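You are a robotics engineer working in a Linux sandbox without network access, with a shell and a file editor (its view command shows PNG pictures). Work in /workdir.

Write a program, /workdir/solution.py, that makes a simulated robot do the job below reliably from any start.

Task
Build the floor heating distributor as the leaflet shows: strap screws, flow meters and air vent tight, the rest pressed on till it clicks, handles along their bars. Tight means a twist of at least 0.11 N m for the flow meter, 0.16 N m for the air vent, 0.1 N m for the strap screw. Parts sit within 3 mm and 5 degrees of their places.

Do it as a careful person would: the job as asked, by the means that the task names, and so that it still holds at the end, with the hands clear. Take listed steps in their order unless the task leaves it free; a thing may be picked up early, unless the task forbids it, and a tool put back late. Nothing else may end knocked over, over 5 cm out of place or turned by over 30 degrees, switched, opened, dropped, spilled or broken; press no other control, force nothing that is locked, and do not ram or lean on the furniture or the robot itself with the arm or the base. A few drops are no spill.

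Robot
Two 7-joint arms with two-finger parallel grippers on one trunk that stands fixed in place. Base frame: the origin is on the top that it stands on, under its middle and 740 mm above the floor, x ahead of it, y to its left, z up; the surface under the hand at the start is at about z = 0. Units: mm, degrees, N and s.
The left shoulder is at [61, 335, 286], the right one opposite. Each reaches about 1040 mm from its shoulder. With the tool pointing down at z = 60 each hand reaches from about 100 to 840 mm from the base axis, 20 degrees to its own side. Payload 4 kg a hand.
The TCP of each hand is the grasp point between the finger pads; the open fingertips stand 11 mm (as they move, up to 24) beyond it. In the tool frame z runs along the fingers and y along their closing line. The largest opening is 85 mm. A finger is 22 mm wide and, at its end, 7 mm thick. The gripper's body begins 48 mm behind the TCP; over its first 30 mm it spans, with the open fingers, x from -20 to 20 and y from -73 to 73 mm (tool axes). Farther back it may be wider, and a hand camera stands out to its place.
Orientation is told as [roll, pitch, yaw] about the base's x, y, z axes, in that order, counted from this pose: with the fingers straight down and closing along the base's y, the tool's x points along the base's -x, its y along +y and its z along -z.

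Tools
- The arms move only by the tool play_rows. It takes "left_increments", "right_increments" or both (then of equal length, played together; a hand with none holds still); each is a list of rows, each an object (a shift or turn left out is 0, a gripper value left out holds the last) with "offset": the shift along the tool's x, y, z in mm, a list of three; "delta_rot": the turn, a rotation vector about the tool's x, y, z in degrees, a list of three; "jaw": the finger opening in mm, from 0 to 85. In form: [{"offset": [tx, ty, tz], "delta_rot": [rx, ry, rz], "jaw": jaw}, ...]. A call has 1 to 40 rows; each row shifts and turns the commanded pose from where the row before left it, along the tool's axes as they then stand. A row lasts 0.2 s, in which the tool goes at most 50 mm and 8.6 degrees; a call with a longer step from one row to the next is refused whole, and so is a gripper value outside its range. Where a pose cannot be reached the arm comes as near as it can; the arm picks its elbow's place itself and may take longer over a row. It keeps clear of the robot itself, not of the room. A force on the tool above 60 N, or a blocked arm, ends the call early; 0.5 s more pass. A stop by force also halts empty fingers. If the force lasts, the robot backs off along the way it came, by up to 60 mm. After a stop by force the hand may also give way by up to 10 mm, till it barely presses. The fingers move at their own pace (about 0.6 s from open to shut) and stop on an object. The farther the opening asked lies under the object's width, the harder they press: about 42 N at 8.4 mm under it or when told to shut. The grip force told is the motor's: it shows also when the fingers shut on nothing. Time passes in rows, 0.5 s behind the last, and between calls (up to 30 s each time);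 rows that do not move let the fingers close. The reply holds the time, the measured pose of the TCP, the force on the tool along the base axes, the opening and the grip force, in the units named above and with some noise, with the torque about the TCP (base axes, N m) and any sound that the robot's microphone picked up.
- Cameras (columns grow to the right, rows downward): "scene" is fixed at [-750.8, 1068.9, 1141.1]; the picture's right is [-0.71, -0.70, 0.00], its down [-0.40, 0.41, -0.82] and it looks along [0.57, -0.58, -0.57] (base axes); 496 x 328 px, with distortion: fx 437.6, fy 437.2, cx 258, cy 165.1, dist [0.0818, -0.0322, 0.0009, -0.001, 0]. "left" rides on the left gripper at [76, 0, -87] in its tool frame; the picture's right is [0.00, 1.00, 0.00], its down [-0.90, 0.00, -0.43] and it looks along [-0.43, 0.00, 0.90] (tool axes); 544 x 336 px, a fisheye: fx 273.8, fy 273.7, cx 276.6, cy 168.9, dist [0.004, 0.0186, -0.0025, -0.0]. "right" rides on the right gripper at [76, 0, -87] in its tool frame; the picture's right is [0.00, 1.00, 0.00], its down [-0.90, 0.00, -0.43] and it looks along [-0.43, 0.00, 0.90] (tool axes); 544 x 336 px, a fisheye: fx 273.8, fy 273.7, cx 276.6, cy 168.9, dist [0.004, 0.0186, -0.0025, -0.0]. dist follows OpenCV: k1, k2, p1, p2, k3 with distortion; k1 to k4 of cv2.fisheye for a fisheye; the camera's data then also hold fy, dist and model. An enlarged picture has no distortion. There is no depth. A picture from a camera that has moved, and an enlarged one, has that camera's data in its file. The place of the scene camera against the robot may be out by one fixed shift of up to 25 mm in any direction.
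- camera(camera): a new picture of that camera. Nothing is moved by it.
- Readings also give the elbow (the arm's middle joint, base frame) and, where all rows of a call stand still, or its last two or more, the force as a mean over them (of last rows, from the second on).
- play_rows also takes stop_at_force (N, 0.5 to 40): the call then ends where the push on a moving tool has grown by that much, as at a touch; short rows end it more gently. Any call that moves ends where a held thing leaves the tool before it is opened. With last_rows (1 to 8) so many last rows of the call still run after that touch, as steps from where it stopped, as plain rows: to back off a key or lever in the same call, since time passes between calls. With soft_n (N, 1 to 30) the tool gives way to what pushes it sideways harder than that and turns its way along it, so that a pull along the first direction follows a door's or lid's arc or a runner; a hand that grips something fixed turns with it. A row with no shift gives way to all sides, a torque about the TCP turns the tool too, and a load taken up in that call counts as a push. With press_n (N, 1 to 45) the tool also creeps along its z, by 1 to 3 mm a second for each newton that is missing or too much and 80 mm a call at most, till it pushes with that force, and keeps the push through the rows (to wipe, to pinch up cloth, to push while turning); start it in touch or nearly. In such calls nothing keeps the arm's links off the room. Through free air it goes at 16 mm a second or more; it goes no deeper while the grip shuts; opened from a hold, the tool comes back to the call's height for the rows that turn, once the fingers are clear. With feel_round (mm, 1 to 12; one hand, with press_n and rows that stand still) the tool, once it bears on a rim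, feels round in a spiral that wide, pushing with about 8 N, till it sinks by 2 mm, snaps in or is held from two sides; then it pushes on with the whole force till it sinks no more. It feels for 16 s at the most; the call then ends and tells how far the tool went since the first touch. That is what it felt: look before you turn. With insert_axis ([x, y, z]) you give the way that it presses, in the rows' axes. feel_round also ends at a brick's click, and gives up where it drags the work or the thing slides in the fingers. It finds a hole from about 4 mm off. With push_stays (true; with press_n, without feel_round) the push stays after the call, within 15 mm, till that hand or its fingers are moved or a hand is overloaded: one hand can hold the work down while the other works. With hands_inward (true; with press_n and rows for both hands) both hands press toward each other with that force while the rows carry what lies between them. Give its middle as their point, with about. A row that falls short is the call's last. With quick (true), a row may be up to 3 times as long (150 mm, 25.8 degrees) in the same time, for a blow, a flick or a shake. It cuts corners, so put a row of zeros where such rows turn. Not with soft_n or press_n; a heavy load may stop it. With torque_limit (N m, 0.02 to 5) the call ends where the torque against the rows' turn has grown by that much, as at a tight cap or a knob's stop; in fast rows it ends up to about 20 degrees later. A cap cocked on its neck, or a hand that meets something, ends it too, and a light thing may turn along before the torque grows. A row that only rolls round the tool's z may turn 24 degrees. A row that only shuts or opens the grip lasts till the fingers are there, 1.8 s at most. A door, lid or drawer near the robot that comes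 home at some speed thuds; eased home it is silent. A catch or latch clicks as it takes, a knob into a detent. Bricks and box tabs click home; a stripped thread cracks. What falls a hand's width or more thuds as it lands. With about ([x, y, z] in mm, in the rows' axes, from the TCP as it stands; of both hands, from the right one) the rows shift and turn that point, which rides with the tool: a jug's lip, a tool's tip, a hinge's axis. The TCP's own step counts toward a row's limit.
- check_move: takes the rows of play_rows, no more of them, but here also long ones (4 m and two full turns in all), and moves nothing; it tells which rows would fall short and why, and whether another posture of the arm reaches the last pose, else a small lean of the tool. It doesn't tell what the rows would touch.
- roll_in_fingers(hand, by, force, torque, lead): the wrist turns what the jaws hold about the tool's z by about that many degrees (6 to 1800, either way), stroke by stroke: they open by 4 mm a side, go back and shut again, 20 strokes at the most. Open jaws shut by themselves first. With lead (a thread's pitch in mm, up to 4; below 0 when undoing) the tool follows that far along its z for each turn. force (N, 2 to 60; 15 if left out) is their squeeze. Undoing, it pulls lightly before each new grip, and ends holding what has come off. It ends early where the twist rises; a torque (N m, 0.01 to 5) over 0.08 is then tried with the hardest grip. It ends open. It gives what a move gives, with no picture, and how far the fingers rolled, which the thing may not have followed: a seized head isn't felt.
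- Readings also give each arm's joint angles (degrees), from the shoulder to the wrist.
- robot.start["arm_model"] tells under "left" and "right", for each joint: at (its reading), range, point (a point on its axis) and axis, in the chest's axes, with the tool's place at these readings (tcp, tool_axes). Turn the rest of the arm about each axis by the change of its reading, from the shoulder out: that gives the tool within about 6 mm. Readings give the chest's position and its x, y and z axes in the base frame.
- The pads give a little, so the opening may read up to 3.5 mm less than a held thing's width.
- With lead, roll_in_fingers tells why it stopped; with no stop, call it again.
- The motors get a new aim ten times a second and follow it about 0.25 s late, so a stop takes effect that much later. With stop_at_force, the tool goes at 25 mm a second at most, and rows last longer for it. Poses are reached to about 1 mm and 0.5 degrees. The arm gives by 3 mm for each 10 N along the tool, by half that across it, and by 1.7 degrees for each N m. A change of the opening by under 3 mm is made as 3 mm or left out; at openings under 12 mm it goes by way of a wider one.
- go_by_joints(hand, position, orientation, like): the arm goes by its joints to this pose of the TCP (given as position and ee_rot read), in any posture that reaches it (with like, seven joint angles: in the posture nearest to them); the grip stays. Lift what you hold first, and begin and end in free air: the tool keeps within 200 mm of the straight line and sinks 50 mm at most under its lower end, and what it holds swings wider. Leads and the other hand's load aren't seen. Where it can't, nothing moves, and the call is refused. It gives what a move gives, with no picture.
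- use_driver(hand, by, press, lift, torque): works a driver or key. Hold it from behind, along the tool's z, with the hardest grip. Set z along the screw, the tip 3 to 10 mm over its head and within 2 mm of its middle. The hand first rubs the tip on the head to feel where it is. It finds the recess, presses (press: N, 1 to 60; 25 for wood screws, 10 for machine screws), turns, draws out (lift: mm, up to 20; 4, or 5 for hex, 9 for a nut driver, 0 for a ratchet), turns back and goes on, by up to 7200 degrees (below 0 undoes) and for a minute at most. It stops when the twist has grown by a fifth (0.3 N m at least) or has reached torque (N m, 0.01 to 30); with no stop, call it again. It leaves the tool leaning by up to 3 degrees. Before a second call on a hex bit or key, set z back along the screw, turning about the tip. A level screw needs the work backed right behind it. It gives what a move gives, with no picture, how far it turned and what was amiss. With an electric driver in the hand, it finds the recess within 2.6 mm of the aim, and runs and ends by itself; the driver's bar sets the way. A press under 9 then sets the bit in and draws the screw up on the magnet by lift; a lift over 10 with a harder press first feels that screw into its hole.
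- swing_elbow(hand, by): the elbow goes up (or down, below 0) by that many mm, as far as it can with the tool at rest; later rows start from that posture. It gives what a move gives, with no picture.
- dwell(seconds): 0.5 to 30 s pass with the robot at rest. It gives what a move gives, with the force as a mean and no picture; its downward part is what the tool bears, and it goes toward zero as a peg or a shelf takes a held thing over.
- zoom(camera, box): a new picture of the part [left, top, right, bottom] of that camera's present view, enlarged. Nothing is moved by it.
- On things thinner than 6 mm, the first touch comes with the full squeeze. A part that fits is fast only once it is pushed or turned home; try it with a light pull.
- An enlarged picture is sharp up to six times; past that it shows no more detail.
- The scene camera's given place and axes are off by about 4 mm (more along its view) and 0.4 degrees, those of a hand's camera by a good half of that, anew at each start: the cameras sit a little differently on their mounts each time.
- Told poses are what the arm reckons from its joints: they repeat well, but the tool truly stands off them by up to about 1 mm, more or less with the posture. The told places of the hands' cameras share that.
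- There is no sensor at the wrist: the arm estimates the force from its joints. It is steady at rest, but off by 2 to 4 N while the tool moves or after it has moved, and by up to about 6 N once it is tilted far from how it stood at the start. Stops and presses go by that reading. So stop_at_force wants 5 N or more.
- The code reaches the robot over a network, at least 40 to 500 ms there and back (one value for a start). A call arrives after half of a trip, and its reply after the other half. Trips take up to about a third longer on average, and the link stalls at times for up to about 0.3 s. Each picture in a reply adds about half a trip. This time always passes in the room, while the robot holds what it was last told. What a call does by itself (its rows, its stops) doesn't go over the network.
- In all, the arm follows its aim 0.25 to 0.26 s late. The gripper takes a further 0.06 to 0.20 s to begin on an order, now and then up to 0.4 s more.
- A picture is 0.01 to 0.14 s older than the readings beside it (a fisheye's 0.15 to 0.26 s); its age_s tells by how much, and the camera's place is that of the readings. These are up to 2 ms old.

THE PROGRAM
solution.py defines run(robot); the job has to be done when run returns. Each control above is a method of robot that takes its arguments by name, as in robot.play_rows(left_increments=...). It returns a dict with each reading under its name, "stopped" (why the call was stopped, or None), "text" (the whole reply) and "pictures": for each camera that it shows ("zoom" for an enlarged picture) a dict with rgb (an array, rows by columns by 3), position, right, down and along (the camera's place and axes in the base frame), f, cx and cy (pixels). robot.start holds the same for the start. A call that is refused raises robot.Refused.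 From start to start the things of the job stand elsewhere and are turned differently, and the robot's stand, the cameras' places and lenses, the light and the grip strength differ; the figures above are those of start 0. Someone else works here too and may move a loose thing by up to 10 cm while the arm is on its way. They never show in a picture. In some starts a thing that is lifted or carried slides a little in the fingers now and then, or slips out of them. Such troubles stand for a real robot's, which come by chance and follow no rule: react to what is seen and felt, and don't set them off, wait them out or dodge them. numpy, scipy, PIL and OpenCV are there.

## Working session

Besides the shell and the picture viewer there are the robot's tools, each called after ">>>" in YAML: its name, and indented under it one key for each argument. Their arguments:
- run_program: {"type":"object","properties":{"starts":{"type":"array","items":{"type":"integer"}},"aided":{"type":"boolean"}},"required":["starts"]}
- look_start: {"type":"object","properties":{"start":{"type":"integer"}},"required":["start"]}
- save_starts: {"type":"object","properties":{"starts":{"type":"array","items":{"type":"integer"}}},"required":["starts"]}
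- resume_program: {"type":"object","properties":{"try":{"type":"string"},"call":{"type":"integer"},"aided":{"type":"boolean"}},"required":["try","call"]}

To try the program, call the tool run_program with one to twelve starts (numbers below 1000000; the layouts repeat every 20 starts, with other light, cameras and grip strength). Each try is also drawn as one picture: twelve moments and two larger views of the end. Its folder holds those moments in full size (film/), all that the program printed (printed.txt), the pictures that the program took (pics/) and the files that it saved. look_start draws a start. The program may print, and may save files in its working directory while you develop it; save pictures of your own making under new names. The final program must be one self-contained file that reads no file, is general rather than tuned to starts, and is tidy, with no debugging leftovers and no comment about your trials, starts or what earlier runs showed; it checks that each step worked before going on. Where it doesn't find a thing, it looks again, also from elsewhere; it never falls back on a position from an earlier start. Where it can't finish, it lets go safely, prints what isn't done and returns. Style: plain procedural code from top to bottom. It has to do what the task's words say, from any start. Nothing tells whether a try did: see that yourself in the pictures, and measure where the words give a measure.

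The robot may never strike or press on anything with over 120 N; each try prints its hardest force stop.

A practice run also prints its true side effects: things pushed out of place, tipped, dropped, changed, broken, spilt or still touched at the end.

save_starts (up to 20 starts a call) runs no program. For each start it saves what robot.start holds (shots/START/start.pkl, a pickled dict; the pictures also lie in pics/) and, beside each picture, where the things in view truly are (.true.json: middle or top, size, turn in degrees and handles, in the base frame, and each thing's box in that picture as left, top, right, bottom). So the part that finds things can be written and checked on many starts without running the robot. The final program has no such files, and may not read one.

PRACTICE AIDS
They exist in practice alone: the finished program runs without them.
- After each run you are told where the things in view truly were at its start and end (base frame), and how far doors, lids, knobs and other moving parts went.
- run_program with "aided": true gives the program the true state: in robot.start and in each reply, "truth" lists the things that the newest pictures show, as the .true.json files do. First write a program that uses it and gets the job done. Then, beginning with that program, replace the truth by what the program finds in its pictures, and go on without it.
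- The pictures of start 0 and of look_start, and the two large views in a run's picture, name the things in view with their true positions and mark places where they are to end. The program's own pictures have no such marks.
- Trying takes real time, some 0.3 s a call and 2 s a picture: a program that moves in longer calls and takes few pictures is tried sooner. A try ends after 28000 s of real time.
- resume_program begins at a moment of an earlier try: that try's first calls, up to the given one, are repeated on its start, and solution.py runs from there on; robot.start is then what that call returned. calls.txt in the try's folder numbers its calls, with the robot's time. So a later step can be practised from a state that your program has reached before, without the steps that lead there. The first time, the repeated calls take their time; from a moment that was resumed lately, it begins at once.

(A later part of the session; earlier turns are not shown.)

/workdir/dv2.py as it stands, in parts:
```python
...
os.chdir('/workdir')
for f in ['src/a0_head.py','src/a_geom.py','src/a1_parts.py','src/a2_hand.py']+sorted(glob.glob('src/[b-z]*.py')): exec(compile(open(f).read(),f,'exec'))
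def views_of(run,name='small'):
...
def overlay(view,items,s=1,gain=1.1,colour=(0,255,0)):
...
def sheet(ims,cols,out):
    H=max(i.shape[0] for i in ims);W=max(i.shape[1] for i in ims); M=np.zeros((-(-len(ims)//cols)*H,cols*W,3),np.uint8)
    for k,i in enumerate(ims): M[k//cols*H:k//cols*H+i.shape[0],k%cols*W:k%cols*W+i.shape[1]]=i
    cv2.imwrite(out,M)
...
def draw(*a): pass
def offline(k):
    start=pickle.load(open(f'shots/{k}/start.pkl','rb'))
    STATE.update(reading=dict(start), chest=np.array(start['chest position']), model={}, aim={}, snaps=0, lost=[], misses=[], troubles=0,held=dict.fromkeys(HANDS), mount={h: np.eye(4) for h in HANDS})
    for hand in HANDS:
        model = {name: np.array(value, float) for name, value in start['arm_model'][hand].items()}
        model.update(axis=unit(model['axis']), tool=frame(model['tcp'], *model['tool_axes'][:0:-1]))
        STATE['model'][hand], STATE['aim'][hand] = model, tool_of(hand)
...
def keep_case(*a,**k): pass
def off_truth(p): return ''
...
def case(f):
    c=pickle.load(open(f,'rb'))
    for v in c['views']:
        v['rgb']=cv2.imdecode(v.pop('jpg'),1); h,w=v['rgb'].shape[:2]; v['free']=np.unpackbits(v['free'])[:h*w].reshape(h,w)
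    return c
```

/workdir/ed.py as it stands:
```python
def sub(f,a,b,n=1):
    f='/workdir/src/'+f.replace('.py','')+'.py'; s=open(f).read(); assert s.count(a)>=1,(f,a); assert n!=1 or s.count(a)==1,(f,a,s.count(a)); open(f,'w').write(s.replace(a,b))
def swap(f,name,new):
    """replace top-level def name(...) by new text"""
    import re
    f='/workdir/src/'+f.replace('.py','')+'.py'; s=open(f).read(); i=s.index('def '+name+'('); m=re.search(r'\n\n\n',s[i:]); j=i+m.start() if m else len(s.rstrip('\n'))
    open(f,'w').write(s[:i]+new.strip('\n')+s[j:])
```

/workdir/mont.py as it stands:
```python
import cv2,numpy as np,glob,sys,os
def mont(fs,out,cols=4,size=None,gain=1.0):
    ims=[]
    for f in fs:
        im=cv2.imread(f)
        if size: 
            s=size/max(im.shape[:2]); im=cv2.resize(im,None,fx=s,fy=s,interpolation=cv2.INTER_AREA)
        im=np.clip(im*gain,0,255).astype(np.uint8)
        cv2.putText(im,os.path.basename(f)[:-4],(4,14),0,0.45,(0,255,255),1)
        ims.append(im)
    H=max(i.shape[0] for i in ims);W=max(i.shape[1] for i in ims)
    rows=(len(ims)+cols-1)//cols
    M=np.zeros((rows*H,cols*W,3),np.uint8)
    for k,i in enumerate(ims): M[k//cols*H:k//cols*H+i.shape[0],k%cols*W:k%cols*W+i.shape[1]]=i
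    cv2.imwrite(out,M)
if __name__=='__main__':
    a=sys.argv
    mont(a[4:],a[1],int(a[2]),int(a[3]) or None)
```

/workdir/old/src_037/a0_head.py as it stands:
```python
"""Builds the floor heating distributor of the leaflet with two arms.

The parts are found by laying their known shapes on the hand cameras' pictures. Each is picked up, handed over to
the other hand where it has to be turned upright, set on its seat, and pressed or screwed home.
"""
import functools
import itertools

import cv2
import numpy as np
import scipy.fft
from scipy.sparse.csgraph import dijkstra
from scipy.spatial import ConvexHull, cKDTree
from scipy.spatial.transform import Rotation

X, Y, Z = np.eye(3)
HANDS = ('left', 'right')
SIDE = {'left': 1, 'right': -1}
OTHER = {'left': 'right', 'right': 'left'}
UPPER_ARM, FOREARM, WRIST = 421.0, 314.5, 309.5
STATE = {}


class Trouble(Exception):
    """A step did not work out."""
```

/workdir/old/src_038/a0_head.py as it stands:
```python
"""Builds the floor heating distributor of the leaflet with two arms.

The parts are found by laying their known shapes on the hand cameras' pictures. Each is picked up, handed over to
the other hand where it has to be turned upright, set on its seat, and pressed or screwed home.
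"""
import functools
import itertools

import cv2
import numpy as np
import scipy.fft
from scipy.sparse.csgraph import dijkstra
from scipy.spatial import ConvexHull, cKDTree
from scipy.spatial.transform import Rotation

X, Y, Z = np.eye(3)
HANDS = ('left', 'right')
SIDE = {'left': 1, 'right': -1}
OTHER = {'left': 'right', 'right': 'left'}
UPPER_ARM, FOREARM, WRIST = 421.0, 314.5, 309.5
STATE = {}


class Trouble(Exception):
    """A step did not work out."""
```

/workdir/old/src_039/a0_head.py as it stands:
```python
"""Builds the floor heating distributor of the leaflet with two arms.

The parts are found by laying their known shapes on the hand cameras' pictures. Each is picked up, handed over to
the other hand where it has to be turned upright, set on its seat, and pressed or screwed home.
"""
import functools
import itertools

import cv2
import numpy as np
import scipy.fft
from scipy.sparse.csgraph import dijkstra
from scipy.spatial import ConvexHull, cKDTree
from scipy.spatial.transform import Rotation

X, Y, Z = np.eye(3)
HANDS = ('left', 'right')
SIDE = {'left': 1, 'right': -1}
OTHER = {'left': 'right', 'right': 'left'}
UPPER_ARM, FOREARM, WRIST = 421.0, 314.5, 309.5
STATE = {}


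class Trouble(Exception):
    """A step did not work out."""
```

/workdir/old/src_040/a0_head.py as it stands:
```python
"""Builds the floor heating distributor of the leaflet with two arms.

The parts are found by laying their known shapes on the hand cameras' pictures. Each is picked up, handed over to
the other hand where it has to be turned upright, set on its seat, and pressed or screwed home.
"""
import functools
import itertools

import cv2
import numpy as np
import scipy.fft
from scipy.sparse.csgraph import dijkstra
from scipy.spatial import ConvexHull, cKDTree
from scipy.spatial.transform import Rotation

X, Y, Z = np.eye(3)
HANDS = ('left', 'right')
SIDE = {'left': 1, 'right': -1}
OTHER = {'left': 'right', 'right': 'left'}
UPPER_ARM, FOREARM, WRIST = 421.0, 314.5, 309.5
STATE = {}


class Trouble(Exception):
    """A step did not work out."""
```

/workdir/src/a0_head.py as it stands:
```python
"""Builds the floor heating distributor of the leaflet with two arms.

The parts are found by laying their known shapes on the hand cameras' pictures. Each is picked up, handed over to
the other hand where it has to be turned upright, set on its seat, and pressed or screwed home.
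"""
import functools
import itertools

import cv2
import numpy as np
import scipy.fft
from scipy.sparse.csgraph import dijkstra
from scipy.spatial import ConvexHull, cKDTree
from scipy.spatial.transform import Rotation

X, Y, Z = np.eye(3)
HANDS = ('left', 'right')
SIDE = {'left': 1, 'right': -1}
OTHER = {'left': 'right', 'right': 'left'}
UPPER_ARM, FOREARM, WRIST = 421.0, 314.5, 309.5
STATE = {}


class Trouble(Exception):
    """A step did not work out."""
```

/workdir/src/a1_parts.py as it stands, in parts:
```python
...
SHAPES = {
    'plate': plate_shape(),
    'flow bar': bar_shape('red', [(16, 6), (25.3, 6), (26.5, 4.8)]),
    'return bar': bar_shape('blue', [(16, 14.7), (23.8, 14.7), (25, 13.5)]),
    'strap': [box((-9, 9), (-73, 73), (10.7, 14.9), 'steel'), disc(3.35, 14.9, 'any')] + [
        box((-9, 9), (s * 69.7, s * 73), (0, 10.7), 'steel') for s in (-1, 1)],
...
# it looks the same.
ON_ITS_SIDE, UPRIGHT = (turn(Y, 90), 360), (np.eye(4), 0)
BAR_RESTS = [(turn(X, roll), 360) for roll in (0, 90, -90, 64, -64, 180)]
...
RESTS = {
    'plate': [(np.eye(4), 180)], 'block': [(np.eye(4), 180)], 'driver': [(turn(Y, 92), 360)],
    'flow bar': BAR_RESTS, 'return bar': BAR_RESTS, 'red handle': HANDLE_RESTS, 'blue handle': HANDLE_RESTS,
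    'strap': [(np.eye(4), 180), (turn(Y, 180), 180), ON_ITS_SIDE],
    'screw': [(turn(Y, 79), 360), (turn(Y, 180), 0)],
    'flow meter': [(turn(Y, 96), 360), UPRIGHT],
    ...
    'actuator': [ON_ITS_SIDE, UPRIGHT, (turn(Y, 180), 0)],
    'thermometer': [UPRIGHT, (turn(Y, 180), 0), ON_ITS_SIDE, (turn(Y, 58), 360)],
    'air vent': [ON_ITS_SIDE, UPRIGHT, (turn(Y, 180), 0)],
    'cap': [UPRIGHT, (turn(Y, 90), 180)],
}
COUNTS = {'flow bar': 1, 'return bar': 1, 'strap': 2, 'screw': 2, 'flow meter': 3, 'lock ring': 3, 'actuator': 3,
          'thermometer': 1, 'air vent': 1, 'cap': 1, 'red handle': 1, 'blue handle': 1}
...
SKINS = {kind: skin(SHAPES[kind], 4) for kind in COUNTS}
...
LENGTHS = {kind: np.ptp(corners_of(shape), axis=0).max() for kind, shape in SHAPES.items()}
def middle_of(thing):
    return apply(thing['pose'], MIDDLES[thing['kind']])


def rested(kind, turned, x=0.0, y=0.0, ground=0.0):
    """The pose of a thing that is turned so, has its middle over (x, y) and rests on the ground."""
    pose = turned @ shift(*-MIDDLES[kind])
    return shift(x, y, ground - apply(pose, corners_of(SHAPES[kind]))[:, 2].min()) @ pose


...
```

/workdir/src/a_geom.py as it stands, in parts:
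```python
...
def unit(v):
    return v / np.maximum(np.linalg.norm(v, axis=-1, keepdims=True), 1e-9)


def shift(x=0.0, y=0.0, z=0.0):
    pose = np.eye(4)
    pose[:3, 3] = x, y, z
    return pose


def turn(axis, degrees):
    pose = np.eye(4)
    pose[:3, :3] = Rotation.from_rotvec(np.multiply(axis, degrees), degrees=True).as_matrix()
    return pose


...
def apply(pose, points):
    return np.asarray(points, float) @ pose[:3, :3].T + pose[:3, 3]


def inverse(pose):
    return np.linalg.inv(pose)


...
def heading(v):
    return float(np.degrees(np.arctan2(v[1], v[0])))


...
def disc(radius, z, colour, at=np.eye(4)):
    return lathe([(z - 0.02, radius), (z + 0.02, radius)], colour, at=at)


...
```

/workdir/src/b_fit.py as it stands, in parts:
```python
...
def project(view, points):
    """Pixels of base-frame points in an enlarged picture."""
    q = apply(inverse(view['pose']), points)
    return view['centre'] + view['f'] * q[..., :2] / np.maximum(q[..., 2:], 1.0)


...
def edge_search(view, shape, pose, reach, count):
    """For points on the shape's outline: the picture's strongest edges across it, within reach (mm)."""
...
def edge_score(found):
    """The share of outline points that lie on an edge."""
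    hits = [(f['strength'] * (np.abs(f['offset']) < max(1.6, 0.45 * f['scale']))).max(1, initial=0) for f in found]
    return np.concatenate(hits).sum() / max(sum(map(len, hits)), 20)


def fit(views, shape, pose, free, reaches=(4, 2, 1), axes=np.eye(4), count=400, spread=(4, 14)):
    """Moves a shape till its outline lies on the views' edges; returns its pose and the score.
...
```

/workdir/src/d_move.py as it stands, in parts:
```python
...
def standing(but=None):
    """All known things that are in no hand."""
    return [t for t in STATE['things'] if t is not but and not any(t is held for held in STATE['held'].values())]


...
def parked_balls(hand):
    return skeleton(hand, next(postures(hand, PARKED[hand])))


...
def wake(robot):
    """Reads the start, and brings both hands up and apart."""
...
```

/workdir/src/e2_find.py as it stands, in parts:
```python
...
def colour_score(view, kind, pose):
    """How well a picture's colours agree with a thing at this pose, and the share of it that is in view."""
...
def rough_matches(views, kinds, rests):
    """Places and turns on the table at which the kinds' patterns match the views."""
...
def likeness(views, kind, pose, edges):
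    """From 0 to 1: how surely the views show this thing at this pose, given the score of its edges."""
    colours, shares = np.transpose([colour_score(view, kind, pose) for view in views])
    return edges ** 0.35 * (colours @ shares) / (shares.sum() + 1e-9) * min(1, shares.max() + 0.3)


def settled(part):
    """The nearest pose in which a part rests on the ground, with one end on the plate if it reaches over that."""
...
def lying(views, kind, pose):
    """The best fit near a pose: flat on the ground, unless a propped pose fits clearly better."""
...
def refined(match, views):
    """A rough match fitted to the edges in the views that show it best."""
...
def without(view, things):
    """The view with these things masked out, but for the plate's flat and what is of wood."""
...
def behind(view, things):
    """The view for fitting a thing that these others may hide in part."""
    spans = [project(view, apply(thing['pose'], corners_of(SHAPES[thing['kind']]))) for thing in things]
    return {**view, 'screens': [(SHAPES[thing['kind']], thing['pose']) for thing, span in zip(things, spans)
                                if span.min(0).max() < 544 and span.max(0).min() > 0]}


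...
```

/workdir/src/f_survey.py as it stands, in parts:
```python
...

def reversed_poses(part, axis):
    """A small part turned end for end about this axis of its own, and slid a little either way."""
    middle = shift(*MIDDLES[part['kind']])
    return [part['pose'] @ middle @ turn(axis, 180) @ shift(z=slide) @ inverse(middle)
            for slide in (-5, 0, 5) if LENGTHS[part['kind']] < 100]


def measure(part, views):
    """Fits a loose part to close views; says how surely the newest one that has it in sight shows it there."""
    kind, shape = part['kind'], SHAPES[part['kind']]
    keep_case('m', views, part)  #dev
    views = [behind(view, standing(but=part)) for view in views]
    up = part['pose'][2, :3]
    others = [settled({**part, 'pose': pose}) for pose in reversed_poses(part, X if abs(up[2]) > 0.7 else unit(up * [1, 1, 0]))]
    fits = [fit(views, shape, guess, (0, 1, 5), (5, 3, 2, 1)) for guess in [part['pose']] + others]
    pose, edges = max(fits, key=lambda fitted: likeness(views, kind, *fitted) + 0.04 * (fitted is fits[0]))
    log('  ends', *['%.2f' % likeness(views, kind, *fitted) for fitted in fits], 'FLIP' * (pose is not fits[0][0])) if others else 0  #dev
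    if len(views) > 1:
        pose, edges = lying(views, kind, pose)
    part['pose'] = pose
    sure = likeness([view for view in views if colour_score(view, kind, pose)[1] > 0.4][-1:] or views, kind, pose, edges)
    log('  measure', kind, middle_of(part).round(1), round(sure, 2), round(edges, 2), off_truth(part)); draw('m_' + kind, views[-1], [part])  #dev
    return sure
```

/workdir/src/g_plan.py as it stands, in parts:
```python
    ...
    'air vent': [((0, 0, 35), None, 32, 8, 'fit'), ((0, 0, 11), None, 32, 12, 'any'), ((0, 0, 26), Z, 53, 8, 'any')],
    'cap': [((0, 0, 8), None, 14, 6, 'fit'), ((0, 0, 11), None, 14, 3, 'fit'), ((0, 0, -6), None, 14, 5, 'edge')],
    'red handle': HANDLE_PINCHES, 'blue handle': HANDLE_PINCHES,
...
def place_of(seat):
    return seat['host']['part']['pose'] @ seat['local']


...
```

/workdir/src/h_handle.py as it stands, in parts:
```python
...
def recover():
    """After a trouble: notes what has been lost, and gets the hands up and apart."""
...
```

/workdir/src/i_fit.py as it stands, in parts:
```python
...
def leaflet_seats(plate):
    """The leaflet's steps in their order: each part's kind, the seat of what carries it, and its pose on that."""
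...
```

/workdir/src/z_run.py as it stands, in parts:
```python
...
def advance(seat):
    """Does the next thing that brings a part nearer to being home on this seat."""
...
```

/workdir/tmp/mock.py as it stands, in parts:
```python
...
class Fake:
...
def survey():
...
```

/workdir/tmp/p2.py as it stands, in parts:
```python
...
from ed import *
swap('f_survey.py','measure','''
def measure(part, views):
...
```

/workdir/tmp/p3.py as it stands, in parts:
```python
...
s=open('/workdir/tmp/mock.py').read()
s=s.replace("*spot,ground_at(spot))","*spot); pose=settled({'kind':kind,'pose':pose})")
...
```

View /workdir/tmp/m.png

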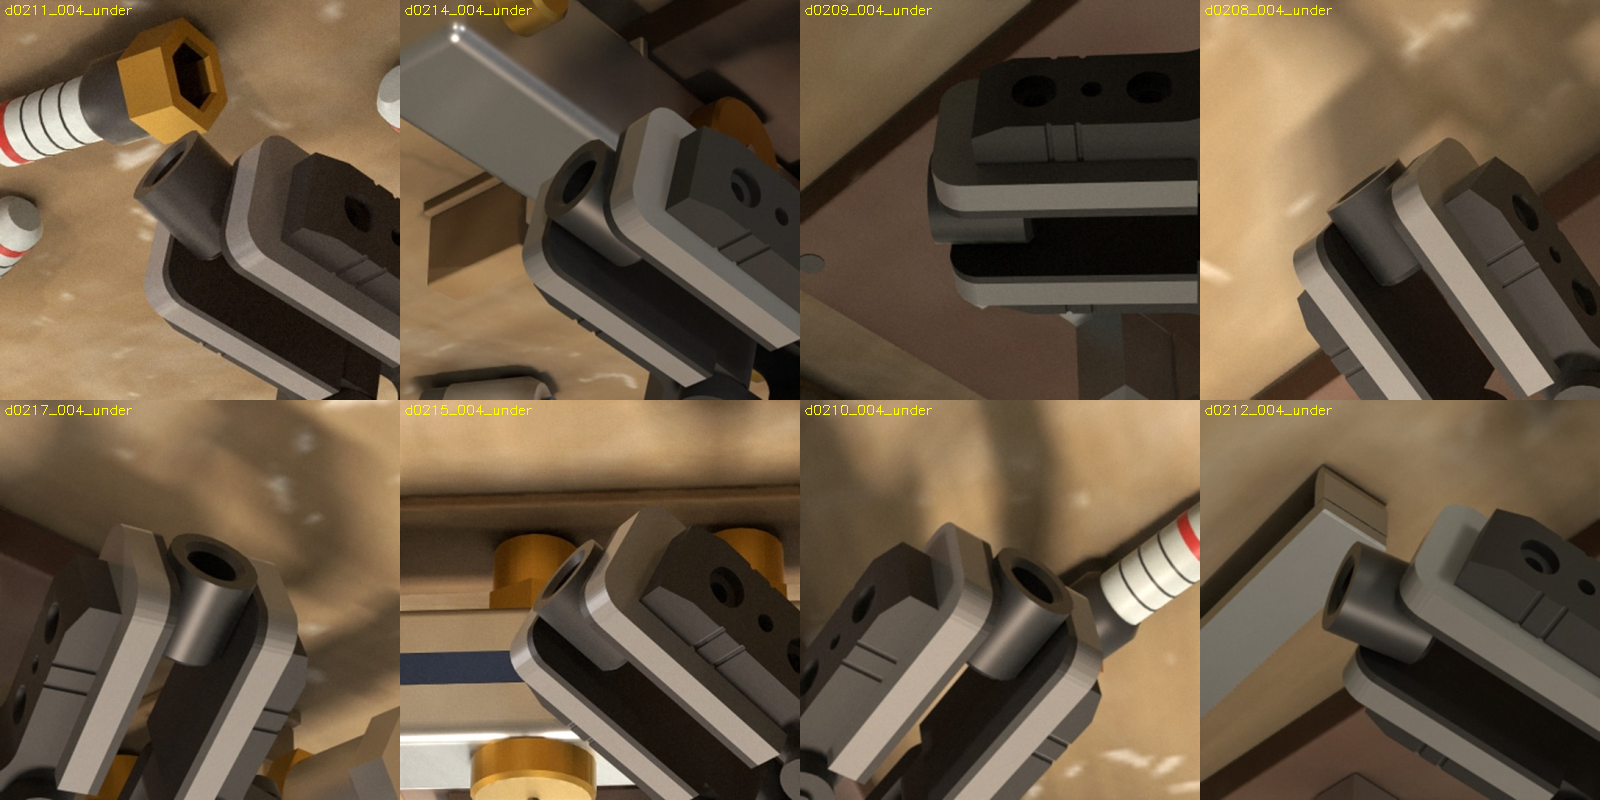

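```bash
cd /workdir; ls runs/045_start*/d*_m_cap.jpg | wc -l; python mont.py tmp/m.png 10 190 $(ls runs/045_start{400,503,505,535}/d*_m_cap.jpg | head -80)
```

```text
121
```

View /workdir/tmp/m.png

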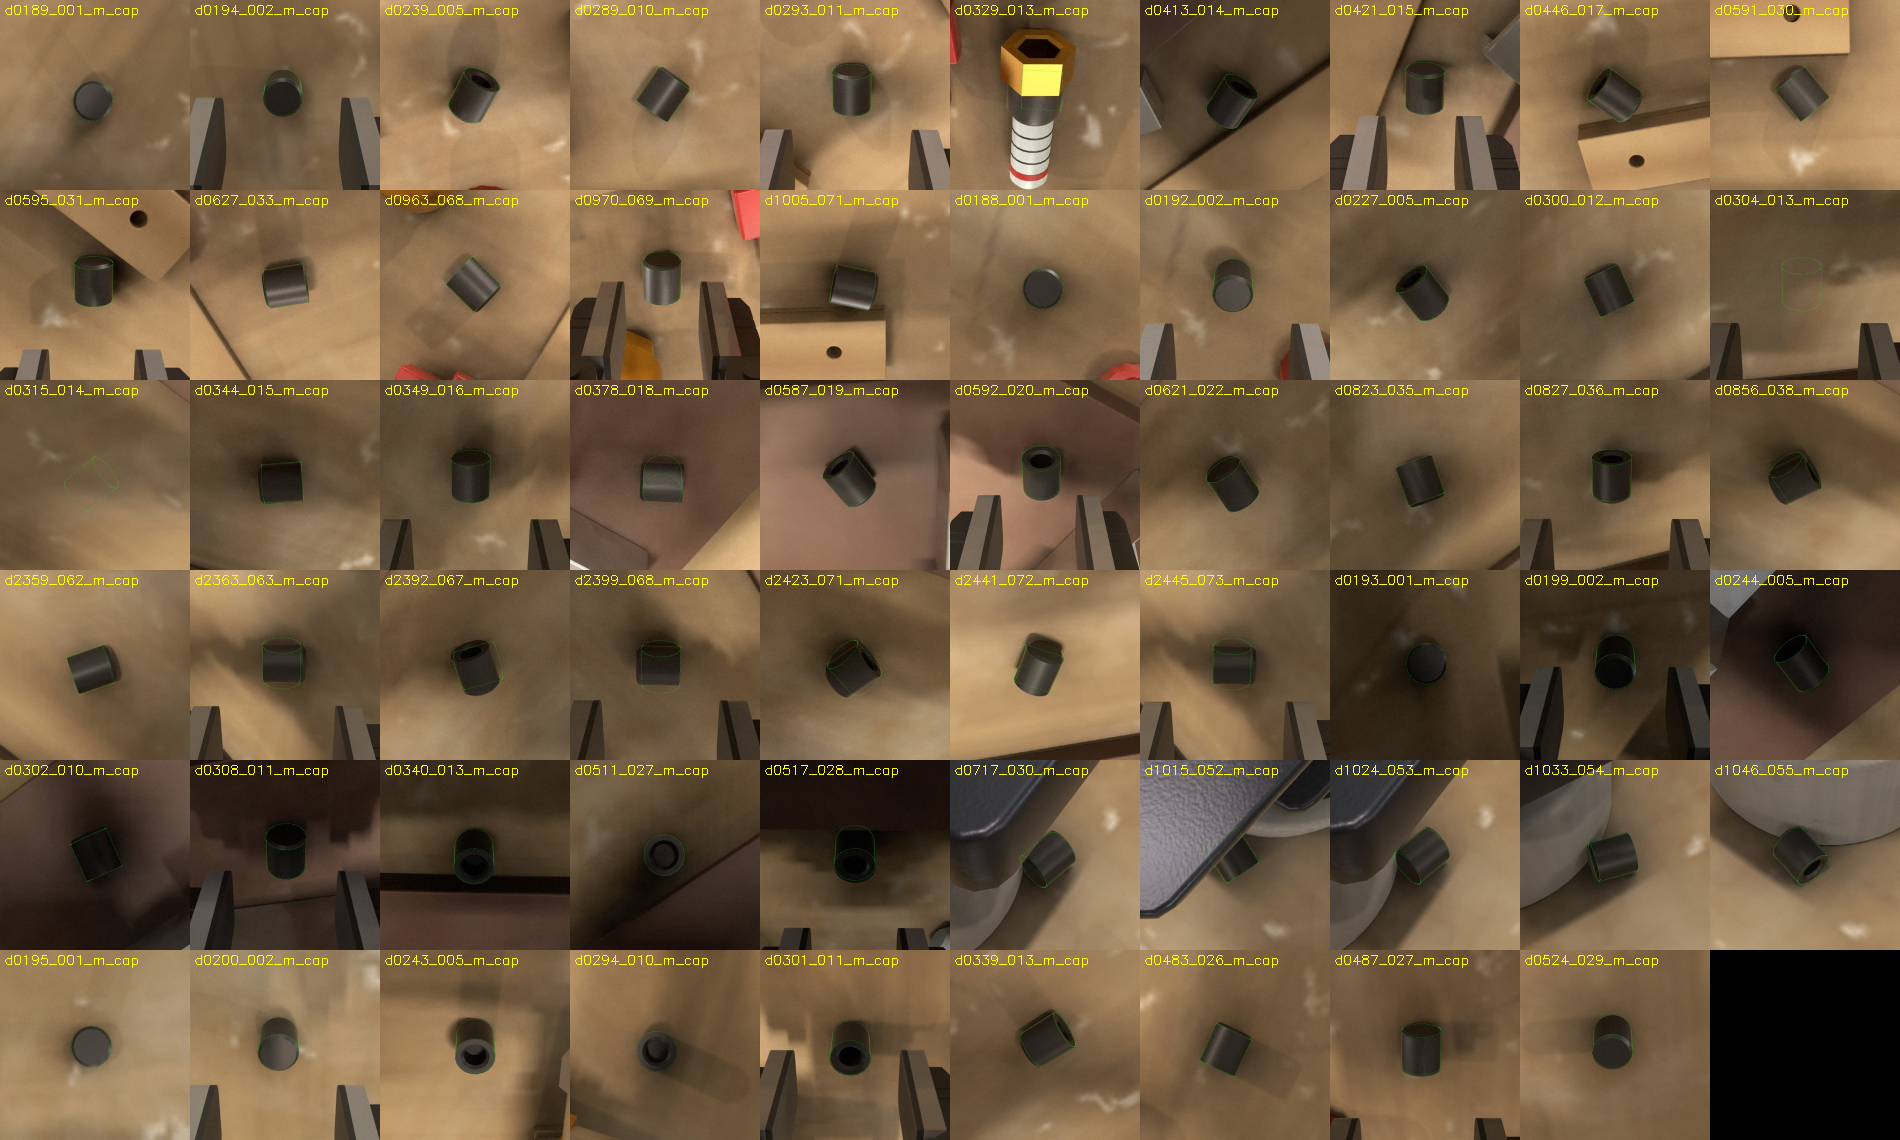

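```bash
cd /workdir; grep -A9 'TUMBLE screw' runs/045_start{503,403,401,557}/log.txt -h | grep -v '  >' | cut -c1-200; cat > tmp/fs.py <<'E'
exec(open('/workdir/dv2.py').read())
offline(17)
ims=[]
for d,p in (('503',(487,57)),('401',(137,-58)),('505',(436,128))):
    f=sorted(glob.glob(f'runs/045_start{d}/c*_f_screw.pkl'))[-1 if d=='505' else 0]; c=case(f); print(f)
    pose=rested('screw',turn(Y,180),*p)
    for v in c['views']:
        u=project(v,[*p,10]).astype(int); im=overlay(v,[(SHAPES['screw'],pose)],3); ims.append(np.pad(im,((150,150),(150,150),(0,0)))[3*u[1]:3*u[1]+300,3*u[0]:3*u[0]+300])
    STATE['things']=c['others']
    vs=[without(v,c['others']) for v in c['views']]
    print([(middle_of(m).round().tolist(),m['rest'],round(float(m['score']),2)) for m in rough_matches(vs,['screw'],None)[:8]])
    r=refined({'kind':'screw','pose':pose,'rest':1},vs); print(middle_of(r),r['score'],[colour_score(v,'screw',r['pose']) for v in vs])
sheet(ims,6,'tmp/m.png')
E
python tmp/fs.py
```

```text
1722 #1001 TUMBLE screw [466.0, 56.0, 93.0]
1741 #1011   sweep screw 2 [486.0, 59.0, 10.0]0.53
--
1606 #753 TUMBLE screw [484.0, 93.0, 121.0]
1630 #763   sweep screw 2 [482.0, 75.0, 10.0]0.53
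1718 #824   sweep screw 16 [482.0, 75.0, 10.0]0.53
1805 #885   sweep screw 16 [482.0, 75.0, 10.0]0.53
1894 #946   sweep screw 16 [482.0, 75.0, 10.0]0.53
1975 #996   sweep screw 12 [482.0, 75.0, 10.0]0.53 [483.0, 82.0, 10.0]0.47
1975 #996 found screw [482.0, 75.0, 10.0] [-0.0, 0.0, -1.0] 
1993 #1005   ends 0.38 0.26 0.26 0.26 
1993 #1005   flat 0.29 propped 0.34 [-1.2, 1.0, 5.6] 8.0
--
2142 #1150 TUMBLE screw [155.0, -61.0, 82.0]
2180 #1164   sweep screw 2 [137.0, -58.0, 10.0]0.51
2248 #1213   sweep screw 12 [137.0, -58.0, 10.0]0.51
2336 #1276   sweep screw 16 [137.0, -58.0, 10.0]0.51 [136.0, -61.0, 10.0]0.46
2418 #1327   sweep screw 12 [137.0, -58.0, 10.0]0.51 [136.0, -61.0, 10.0]0.46
2508 #1389   sweep screw 16 [137.0, -58.0, 10.0]0.51 [136.0, -61.0, 10.0]0.46
2508 #1389 found screw [137.0, -58.0, 10.0] [-0.0, 0.0, -1.0] ERR [0, 0, 0] tilt 180/0
2538 #1401   ends 0.42 0.27 0.27 0.27 
2538 #1401   flat 0.36 propped 0.35 [0.8, -1.1, 3.0] 8.5
2538 #1401   measure screw [137.2, -57.5, 10.0] 0.36 0.36 ERR [0, 1, 0] tilt 180/0
--
1823 #962 TUMBLE screw [164.0, 2.0, 87.0]
runs/045_start503/c1011_f_screw.pkl
[([486.0, 58.0, 10.0], 1, 0.75), ([492.0, 58.0, 5.0], 0, 0.45)]
[486.1564949   58.73643439  10.01      ] 0.5310886373051795 [(np.float64(0.6230065820522996), np.float64(1.0)), (np.float64(0.6279985650036192), np.float64(1.0))]
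runs/045_start401/c1164_f_screw.pkl
[([136.0, -58.0, 10.0], 1, 0.74), ([54.0, -72.0, 10.0], 1, 0.49), ([-32.0, -58.0, 10.0], 1, 0.48), ([-34.0, -64.0, 5.0], 0, 0.46), ([142.0, -58.0, 5.0], 0, 0.45)]
[137.10953942 -58.22653086  10.01      ] 0.5127434978764975 [(np.float64(0.6077251894260383), np.float64(1.0)), (np.float64(0.6057767054265573), np.float64(1.0))]
runs/045_start505/c0855_f_screw.pkl
[([436.0, 128.0, 10.0], 1, 0.69), ([402.0, 15.0, 22.0], 1, 0.61), ([501.0, 58.0, 10.0], 1, 0.46)]
[436.05702382 128.4835905   10.01      ] 0.4750230388905067 [(np.float64(0.5543419836685548), np.float64(1.0)), (np.float64(0.5606676395858803), np.float64(1.0))]
```

View /workdir/tmp/m.png

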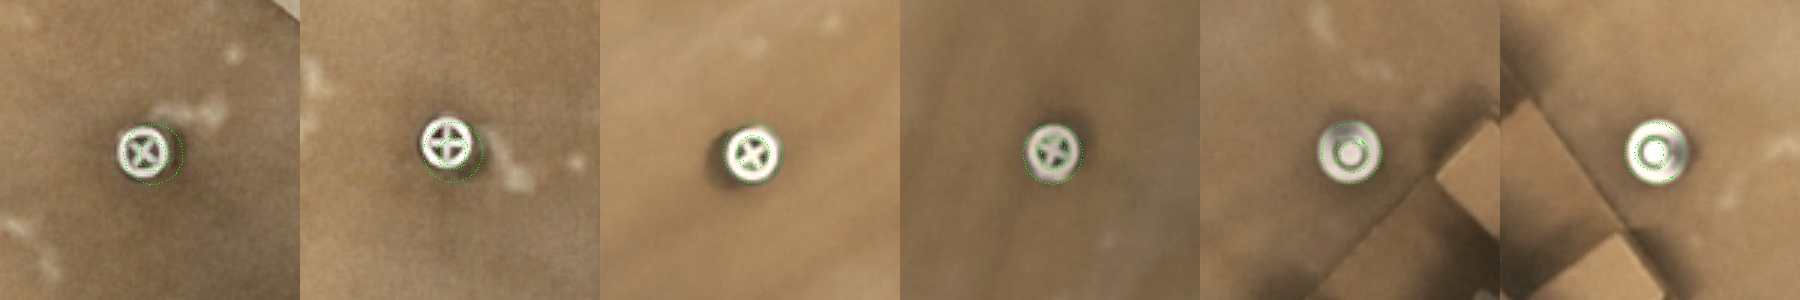

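```bash
cd /workdir; cat tmp/mock.py
```

```text
exec(open('/workdir/dv2.py').read())
import traceback
class Fake:
    class Refused(Exception): pass
    def __init__(s,k):
        s.start=pickle.load(open(f'shots/{k}/start.pkl','rb')); s.t=0; s.n=0; s.w={h:85. for h in HANDS}; s.block={h:0 for h in HANDS}
        s.q={h:np.array(s.start[h+'_joint angles'],float) for h in HANDS}; s.cmd={}; s.low=99
    def reply(s,text=''):
        s.n+=1; r={'stopped':None,'text':text,'time':s.t}
        for h in HANDS:
            p=arm_pose(h,s.q[h])[0]
            r.update({h+'_position':p[:3,3].tolist(),h+'_ee_rot':Rotation.from_matrix((p@DOWN)[:3,:3]).as_euler('xyz',degrees=True).tolist(),h+'_joint angles':s.q[h].tolist(),h+'_grip_width':s.w[h],h+'_ft_force':[0,0,0]})
        return r
    def play_rows(s,**a):
        for h in HANDS:
            for row in a.get(h+'_increments',[]):
                assert np.linalg.norm(row['offset'])<=50 and np.linalg.norm(row['delta_rot'])<=8.6,row
                s.cmd[h]=s.cmd.get(h,arm_pose(h,s.q[h])[0])@shift(*row['offset'])@turn(row['delta_rot'],1); s.t+=0.2
                q=follow(h,s.q[h],s.cmd[h],12)
                if q is None or joint_room(h,q)<0: print('   LIMIT',h,s.cmd[h][:3,3].round(),[f.name for f in traceback.extract_stack()[-7:-3]])
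                else: s.q[h]=q
                if 'jaw' in row: s.w[h]=max(row['jaw'],s.block[h]); s.block[h]*=row['jaw']<=s.block[h]
        s.t+=.5; return s.reply()
    def go_by_joints(s,hand,position,orientation,like):
        g=shift(*position); g[:3,:3]=Rotation.from_euler('xyz',orientation,degrees=True).as_matrix(); g=g@DOWN
        q=follow(hand,np.array(like),g,12); s.t+=1+np.abs(q-s.q[hand]).max()/30; s.q[hand]=q; s.cmd[hand]=g; return s.reply()
    def roll_in_fingers(s,**a): s.t+=50; return s.reply('torque asked for')
def snap(hand,point,size): return {'x':1}
def between_fingers(v): return v
def measure(part,views):
    if rng.random()<NOISE and len(views)==1: part['pose']=shift(*rng.normal(0,1,2))@part['pose']
    return .9
def check_hold(hand): held_pose(hand); return True
def measure_hold(*a): return True
def feel_height(*a): pass
def fit(views,shape,pose,*a,**k): return pose,0.9
def peck(*a): return 0
def look_at_seat(*a): pass
def log_call(*a): pass
def search(kind,near=None): raise Trouble(f'no {kind} was found')
_take,_top=take,touch_top
def take(hand,part,width,rough=False): STATE['robot'].block[hand]=width; _take(hand,part,width,rough)
def touch_top(*a): _top(*a); STATE['snaps']+=1; return 0
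def log(*a,quiet=False):
    if (a[0] in('aside','trouble') and str(a[1])!='dropped') or VERB: EV.append(' '.join(map(str,a[:2] if a[0]=='aside' and not VERB else a)))
    if a[0]=='pick': PICK.append(a[2][0]+a[5][5:]+('' if a[6] else '!')+('R' if a[7]<0 else ''))
def survey():
    F=pickle.load(open(f'tmp/det_{K}.pkl','rb')); F=[{'kind':t['kind'],'pose':t['pose']} for t in F]
    for kind,pose,t in truth_of(K):
        if kind in COUNTS and not any(f['kind']==kind and np.linalg.norm(middle_of(f)-t['centre'])<20 for f in F): F.append({'kind':kind,'pose':pose})
        if 'bar' in kind:
            for f in F:
                if f['kind']==kind: f['pose']=pose
    F=[f for f in F if f['kind']!='cradle']; P=[f for f in F if f['kind']=='plate'][0]['pose']; F+=[{'kind':'cradle','pose':P@shift(35,y)} for y in (-235,235)]
    STATE['things']=F
    for f in things_of('strap'): f['pose']=settled(f)
    return things_of('plate')[0]
_lift=lift
def lift(hand):
    part=STATE['held'][hand]
    if rng.random()<DROP and not part.get('dropped'):
        part['dropped']=True; lay=part['pose']; kind=part['kind']; move(hand,shift(z=60)@STATE['aim'][hand]); STATE['robot'].block[hand]=0; STATE['held'][hand]=None
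        hm=widened(height_map(standing(but=part)),1); n=rng.integers(len(RESTS[kind]))
        for k in range(200):
            spot=middle_of(part)[:2]+rng.normal(0,25+k,2); pose=rested(kind,turn(Z,rng.uniform(0,360))@RESTS[kind][n][0],*spot); pose=settled({'kind':kind,'pose':pose})
            if on_table(spot,20) and gap(hm,apply(pose,SKINS[kind]))>-0.5: break
        part['pose']=pose; part['tried']=[]; PICK.append('<%s %d>'%(kind,n)); raise Trouble('dropped')
    _lift(hand)
DROP=float(os.environ.get('D',0))
VERB=bool(os.environ.get('V')); NOISE=float(os.environ.get('N',0))
for K in map(int,sys.argv[1:]):
    EV=[];PICK=[]; rng=np.random.default_rng(K+int(os.environ.get('S',0))); parked_balls.cache_clear(); t0=time.process_time(); R=Fake(K)
    import io,contextlib
    out=io.StringIO()
    with contextlib.redirect_stdout(out): run(R)
    lines=[l for l in out.getvalue().splitlines() if 'trying again' not in l]
    print(K,'t',round(R.t),'calls',R.n,'cpu',round(time.process_time()-t0),'|',' '.join(PICK),'|','; '.join(lines),'\n    ',('\n' if VERB else '; ').join(EV),flush=True)
```

```bash
cd /workdir; cat > tmp/e.py <<'E'
from ed import *
sub('a1_parts',"'screw': [(turn(Y, 79), 360), (turn(Y, 180), 0)],","'screw': [(turn(Y, 79), 360), UPSIDE_DOWN, UPRIGHT],")
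sub('a1_parts',"ON_ITS_SIDE, UPRIGHT = (turn(Y, 90), 360), (np.eye(4), 0)","ON_ITS_SIDE, UPRIGHT, UPSIDE_DOWN = (turn(Y, 90), 360), (np.eye(4), 0), (turn(Y, 180), 0)")
sub('a1_parts',"(turn(Y, 180), 0)]","UPSIDE_DOWN]",2)
sub('a1_parts',"[UPRIGHT, (turn(Y, 180), 0), ON_ITS_SIDE","[UPRIGHT, UPSIDE_DOWN, ON_ITS_SIDE")
sub('a1_parts',"'cap': [UPRIGHT, (turn(Y, 90), 180)],","'cap': [UPRIGHT, (turn(Y, 90), 180), UPSIDE_DOWN],")
E
python tmp/e.py; sed -n '/^ON_ITS/,/^}/p' src/a1_parts.py
cat > tmp/mock2.py <<'E'
src=open('/workdir/tmp/mock.py').read().split('for K in map')[0]
exec(src)
import io,contextlib
K=17
for kind in sys.argv[1:]:
  for n in range(len(RESTS[kind])):
    for trial in range(3):
        EV=[];PICK=[]; rng=np.random.default_rng(trial+10*n); parked_balls.cache_clear(); R=Fake(K); wake(R); plate=survey(); seats=leaflet_seats(plate)
        STATE['things']=[t for t in STATE['things'] if t['kind'] not in COUNTS]
        for seat in seats:
            if seat['kind']==kind: break
            seat['part']={'kind':seat['kind'],'pose':place_of(seat),'seat':seat}; STATE['things'].append(seat['part'])
        spot=[(170,60),(430,480),(330,-300)][trial]
        part={'kind':kind,'pose':rested(kind,turn(Z,rng.uniform(0,360))@RESTS[kind][n][0],*spot)}; STATE['things'].append(part)
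        out=io.StringIO(); res='ok'; t0=R.t
        _adv=advance; cnt=[0]
        try:
            with contextlib.redirect_stdout(out):
                STATE['troubles']=0
                for i in range(14):
                    try: advance(seat)
                    except Trouble as t: EV.append(str(t)); recover()
                    if seat.get('done'): break
                else: res='FAIL'
        except Trouble as t: res='FAIL '+str(t)
        print(kind,n,trial,res,round(R.t-t0),' '.join(PICK),'|','; '.join(EV)[:150],flush=True)
E
for k in cap screw "red handle" thermometer "air vent" actuator "lock ring" "flow meter" strap; do python tmp/mock2.py "$k" > "tmp/mk_$k.txt" 2>&1 & done; wait; cat tmp/mk_*.txt
```

```text
ON_ITS_SIDE, UPRIGHT, UPSIDE_DOWN = (turn(Y, 90), 360), (np.eye(4), 0), (turn(Y, 180), 0)
BAR_RESTS = [(turn(X, roll), 360) for roll in (0, 90, -90, 64, -64, 180)]
HANDLE_RESTS = [(np.eye(4), 180), (turn(X, 90), 360), (turn(X, 180), 180), (turn(X, 128), 360)]
RESTS = {
    'plate': [(np.eye(4), 180)], 'block': [(np.eye(4), 180)], 'driver': [(turn(Y, 92), 360)],
    'flow bar': BAR_RESTS, 'return bar': BAR_RESTS, 'red handle': HANDLE_RESTS, 'blue handle': HANDLE_RESTS,
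    'strap': [(np.eye(4), 180), (turn(Y, 180), 180), ON_ITS_SIDE],
    'screw': [(turn(Y, 79), 360), UPSIDE_DOWN, UPRIGHT],
    'flow meter': [(turn(Y, 96), 360), UPRIGHT],
    'lock ring': [UPRIGHT, (turn(Y, 90), 180)],
    'actuator': [ON_ITS_SIDE, UPRIGHT, UPSIDE_DOWN],
    'thermometer': [UPRIGHT, UPSIDE_DOWN, ON_ITS_SIDE, (turn(Y, 58), 360)],
    'air vent': [ON_ITS_SIDE, UPRIGHT, UPSIDE_DOWN],
    'cap': [UPRIGHT, (turn(Y, 90), 180), UPSIDE_DOWN],
}
actuator 0 0 ok 65 r0 | 
actuator 0 1 ok 59 l0 | 
actuator 0 2 ok 70 r0 | 
actuator 1 0 ok 35 r0 | 
actuator 1 1 ok 34 l0 | 
actuator 1 2 ok 41 r0 | 
actuator 2 0 ok 76 r0 | 
actuator 2 1 ok 73 l0 | 
actuator 2 2 ok 74 r0 | 
air vent 0 0 ok 164 r0 | 
air vent 0 1 ok 166 l15 | 
air vent 0 2 ok 174 r0 | 
air vent 1 0 ok 135 r0 | 
air vent 1 1 ok 132 l0 | 
air vent 1 2 ok 136 r0 | 
air vent 2 0 ok 176 r0 | 
air vent 2 1 ok 173 l0 | 
air vent 2 2 ok 173 r0 | 
cap 0 0 ok 38 r0 | 
cap 0 1 ok 76 l0!R r0 | aside cap
cap 0 2 ok 43 r0 | 
cap 1 0 ok 68 r0 | 
cap 1 1 ok 112 l0!R l0 | aside cap
cap 1 2 ok 68 r0 | 
cap 2 0 FAIL 207 r0! r0! l0! l0! r0! r0! r0! | aside cap; aside cap; aside cap; aside cap; aside cap; aside cap; aside cap
cap 2 1 FAIL 217 l0!R r0! l0! l0! r0! r0! r0! | aside cap; aside cap; aside cap; aside cap; aside cap; aside cap; aside cap
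cap 2 2 ok 83 r42 | 
flow meter 0 0 ok 164 r0 | 
flow meter 0 1 ok 201 l0! r0 | aside flow meter
flow meter 0 2 ok 161 r0 | 
flow meter 1 0 ok 135 r0 | 
flow meter 1 1 ok 131 l0 | 
flow meter 1 2 ok 139 r0 | 
lock ring 0 0 ok 37 r0 | 
lock ring 0 1 ok 73 l0!R r0 | aside lock ring
lock ring 0 2 ok 45 r0 | 
lock ring 1 0 ok 71 l0 | 
lock ring 1 1 ok 102 l0!R r0 | aside lock ring
lock ring 1 2 ok 73 r0 | 
red handle 0 0 ok 37 r0 | 
red handle 0 1 ok 80 l0!R r0 | aside red handle
red handle 0 2 ok 40 r0 | 
red handle 1 0 ok 68 r0 | 
red handle 1 1 ok 112 l0!R r0 | aside red handle
red handle 1 2 ok 78 r0 | 
red handle 2 0 ok 76 r0 | 
red handle 2 1 ok 76 l0 | 
red handle 2 2 ok 74 r0 | 
red handle 3 0 ok 70 r0 | 
red handle 3 1 ok 112 l0!R r0 | aside red handle
red handle 3 2 ok 78 r0 | 
screw 0 0 ok 174 l0 | 
screw 0 1 ok 200 l0!R l0 | aside screw
screw 0 2 ok 171 r0 | 
screw 1 0 ok 174 r0 | 
screw 1 1 ok 165 l15 | 
screw 1 2 ok 179 r0 | 
screw 2 0 ok 136 r0 | 
screw 2 1 ok 166 l52! l0 | aside screw
screw 2 2 ok 144 r0 | 
strap 0 0 ok 42 r0 | 
strap 0 1 ok 38 l0 | 
strap 0 2 ok 34 r0 | 
strap 1 0 ok 85 r0 | 
strap 1 1 ok 78 l0 | 
strap 1 2 ok 71 r0 | 
strap 2 0 ok 73 r0 | 
strap 2 1 ok 58 l0 | 
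strap 2 2 ok 64 r0 | 
thermometer 0 0 ok 38 r0 | 
thermometer 0 1 ok 40 l15! | 
thermometer 0 2 ok 43 r0 | 
thermometer 1 0 ok 78 r0 | 
thermometer 1 1 ok 72 l15 | 
thermometer 1 2 ok 78 r0 | 
thermometer 2 0 ok 75 r0 | 
thermometer 2 1 ok 62 l0 | 
thermometer 2 2 ok 68 r0 | 
thermometer 3 0 ok 76 l15 | 
thermometer 3 1 ok 66 l15 | 
thermometer 3 2 ok 109 r0! r0 | aside thermometer
```

```bash
cd /workdir; cat > tmp/e.py <<'E'
from ed import *
sub('g_plan',"""((0, 0, 11), None, 14, 3, 'fit'), ((0, 0, -6), None, 14, 5, 'edge')],""","""((0, 0, 11), None, 14, 3, 'fit'), ((0, 0, -6), None, 14, 5, 'edge'),
            ((0, 0, 1), None, 14, 4, 'any')],""")
swap('f_survey','reversed_poses','''
def other_poses(part):
    """A small part turned end for end; after a trouble, in all the ways in which it could be resting there."""
    kind, centre = part['kind'], SKINS[part['kind']].mean(0)
    place = shift(*apply(part['pose'], centre)) @ turn(Z, heading(part['pose'][:3, 0 if 'handle' in kind else 2]))
    rests, step = (RESTS[kind], 30) if STATE['troubles'] else (RESTS[kind][:1], 180)
    return [settled({'kind': kind, 'pose': place @ turn(Z, yaw) @ turned @ shift(*-centre)})
            for turned, period in rests for yaw in range(0, max(period, 1), step) if LENGTHS[kind] < 100]


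def hole_shows(views, pose):
    """Above 0 if the views show a hole in the foot of a cap at this pose, below if they show none there."""
    facings = [-unit(apply(inverse(pose), view['pose'][:3, 3]))[2] for view in views]
    return sum(facing * (edge_score([edge_search(view, [disc(4.2, 0)], pose, 0.6, 400)]) - 0.25)
               for view, facing in zip(views, facings) if facing > 0.25)
''')
swap('f_survey','measure','''
def measure(part, views):
    """Fits a loose part to close views; says how surely the newest one that has it in sight shows it there."""
    kind, shape = part['kind'], SHAPES[part['kind']]
    keep_case('m', views, part)  #dev
    views = [behind(view, standing(but=part)) for view in views]
    fits = [fit(views, shape, guess, (0, 1, 5), (5, 3, 2, 1)) for guess in [part['pose']] + other_poses(part)]
    pose, edges = max(fits, key=lambda fitted: likeness(views, kind, *fitted) + 0.04 * (fitted is fits[0]))
    log('  SWITCH %.2f %.2f' % (likeness(views, kind, *fits[0]), likeness(views, kind, pose, edges))) if pose is not fits[0][0] else 0  #dev
    if len(views) > 1:
        pose, edges = lying(views, kind, pose)
    if kind == 'cap':
        pose = max(pose, pose @ shift(z=14) @ turn(X, 180), key=lambda either: hole_shows(views, either))
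    part['pose'] = pose
    sure = likeness([view for view in views if colour_score(view, kind, pose)[1] > 0.4][-1:] or views, kind, pose, edges)
    log('  measure', kind, middle_of(part).round(1), round(sure, 2), round(edges, 2), off_truth(part)); draw('m_' + kind, views[-1], [part])  #dev
    return sure
''')
E
python tmp/e.py; python tmp/mock2.py cap | tail -4; sed -n '/^def disc/,/^$/p;/^def outline/,/^$/p' src/a_geom.py
cat > tmp/capm.py <<'E'
exec(open('/workdir/dv2.py').read())
offline(17); STATE['troubles']=1
def log(*a,quiet=False): pass
ims=[]
for f in [f for d in sys.argv[1:] for f in sorted(glob.glob(f'runs/045_start{d}/c*_m_cap.pkl'))]:
    c=case(f); part=c['part']; STATE['things']=c['others']+[part]; s=measure(part,c['views'])
    if s<0.35: continue
    p=part['pose']; q=p@shift(z=14)@turn(X,180)
    v=max(c['views'],key=lambda v:abs(unit(apply(inverse(p),v['pose'][:3,3]))[2]))
    facing=-unit(apply(inverse(p),v['pose'][:3,3]))[2]
    im=overlay(v,[(SHAPES['cap']+[disc(4.2,0)],p)],1,1.6); u=project(v,middle_of(part)).astype(int); im=np.pad(im,((90,90),(90,90),(0,0)))[u[1]:u[1]+180,u[0]:u[0]+180].copy()
    cv2.putText(im,'%.2f %.2f f%.1f'%(hole_shows(c['views'],p),hole_shows(c['views'],q),facing),(2,14),0,0.5,(0,255,255)); cv2.putText(im,'%s %.2f n%d'%(f.split('/c')[1][:4],s,len(c['views'])),(2,174),0,0.5,(0,255,255)); ims.append(im)
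sheet(ims,10,'tmp/m_%s.png'%sys.argv[1])
E
python tmp/capm.py 400 503 505 535 & python tmp/capm.py 557 558 403 401; wait
```

```text
cap 1 2 ok 68 r0 | 
cap 2 0 ok 78 r0 | 
cap 2 1 ok 115 l0!R r0 | aside cap
cap 2 2 ok 78 r0 | 
def disc(radius, z, colour, at=np.eye(4)):
    return lathe([(z - 0.02, radius), (z + 0.02, radius)], colour, at=at)

def outline(shape, eye, spacing):
    """Points on the edges that the eye sees, with the edges' directions (in the shape's frame)."""
    a, b, n1, n2 = np.concatenate([p['edges'] for p in shape]).transpose(1, 0, 2)
    view = unit(eye - (a + b) / 2)
    face1, face2 = (n1 * view).sum(1), (n2 * view).sum(1)
    crease = ((n1 * n2).sum(1) < 0.87) & (np.minimum(face1, face2) > 0.12)
    keep = crease | ((face1 > 0) != (face2 > 0))
    a, b = a[keep], b[keep]
    ends = np.r_[0, np.cumsum(np.linalg.norm(b - a, axis=1))]
    along = np.arange(spacing / 2, ends[-1], spacing)
    k = np.searchsorted(ends, along) - 1
    way = unit(b - a)[k]
    points = a[k] + way * (along - ends[k])[:, None]
    seen = ~hidden(shape, points, eye)
    return points[seen], way[seen]Traceback (most recent call last):
  File "/workdir/tmp/capm.py", line 6, in <module>
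    c=case(f); part=c['part']; STATE['things']=c['others']+[part]; s=measure(part,c['views'])
                                                                     ~~~~~~~^^^^^^^^^^^^^^^^^
  File "src/f_survey.py", line 144, in measure
    pose = max(pose, pose @ shift(z=14) @ turn(X, 180), key=lambda either: hole_shows(views, either))
  File "src/f_survey.py", line 144, in <lambda>
    pose = max(pose, pose @ shift(z=14) @ turn(X, 180), key=lambda either: hole_shows(views, either))
                                                                           ~~~~~~~~~~^^^^^^^^^^^^^^^
  File "src/f_survey.py", line 129, in hole_shows
    return sum(facing * (edge_score([edge_search(view, [disc(4.2, 0)], pose, 0.6, 400)]) - 0.25)
               for view, facing in zip(views, facings) if facing > 0.25)
  File "src/f_survey.py", line 129, in <genexpr>
    return sum(facing * (edge_score([edge_search(view, [disc(4.2, 0)], pose, 0.6, 400)]) - 0.25)
                                                        ~~~~^^^^^^^^
TypeError: disc() missing 1 required positional argument: 'colour'
Traceback (most recent call last):
  File "/workdir/tmp/capm.py", line 6, in <module>
    c=case(f); part=c['part']; STATE['things']=c['others']+[part]; s=measure(part,c['views'])
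                                                                     ~~~~~~~^^^^^^^^^^^^^^^^^
  File "src/f_survey.py", line 144, in measure
    pose = max(pose, pose @ shift(z=14) @ turn(X, 180), key=lambda either: hole_shows(views, either))
  File "src/f_survey.py", line 144, in <lambda>
    pose = max(pose, pose @ shift(z=14) @ turn(X, 180), key=lambda either: hole_shows(views, either))
                                                                           ~~~~~~~~~~^^^^^^^^^^^^^^^
  File "src/f_survey.py", line 129, in hole_shows
    return sum(facing * (edge_score([edge_search(view, [disc(4.2, 0)], pose, 0.6, 400)]) - 0.25)
  File "src/f_survey.py", line 129, in <genexpr>
    return sum(facing * (edge_score([edge_search(view, [disc(4.2, 0)], pose, 0.6, 400)]) - 0.25)
                                                        ~~~~^^^^^^^^
TypeError: disc() missing 1 required positional argument: 'colour'
```

View /workdir/tmp/m_400.png

```text
The path /workdir/tmp/m_400.png does not exist. Please provide a valid path.
```

```bash
cd /workdir; sed -i "s/\[disc(4.2, 0)\]/[disc(4.2, 0, 'any')]/" src/f_survey.py; sed -i "s/disc(4.2,0)/disc(4.2,0,'any')/" tmp/capm.py; python tmp/capm.py 400 503 505 535 & python tmp/capm.py 557 558 403 401; wait
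```

```text
(no output)
```

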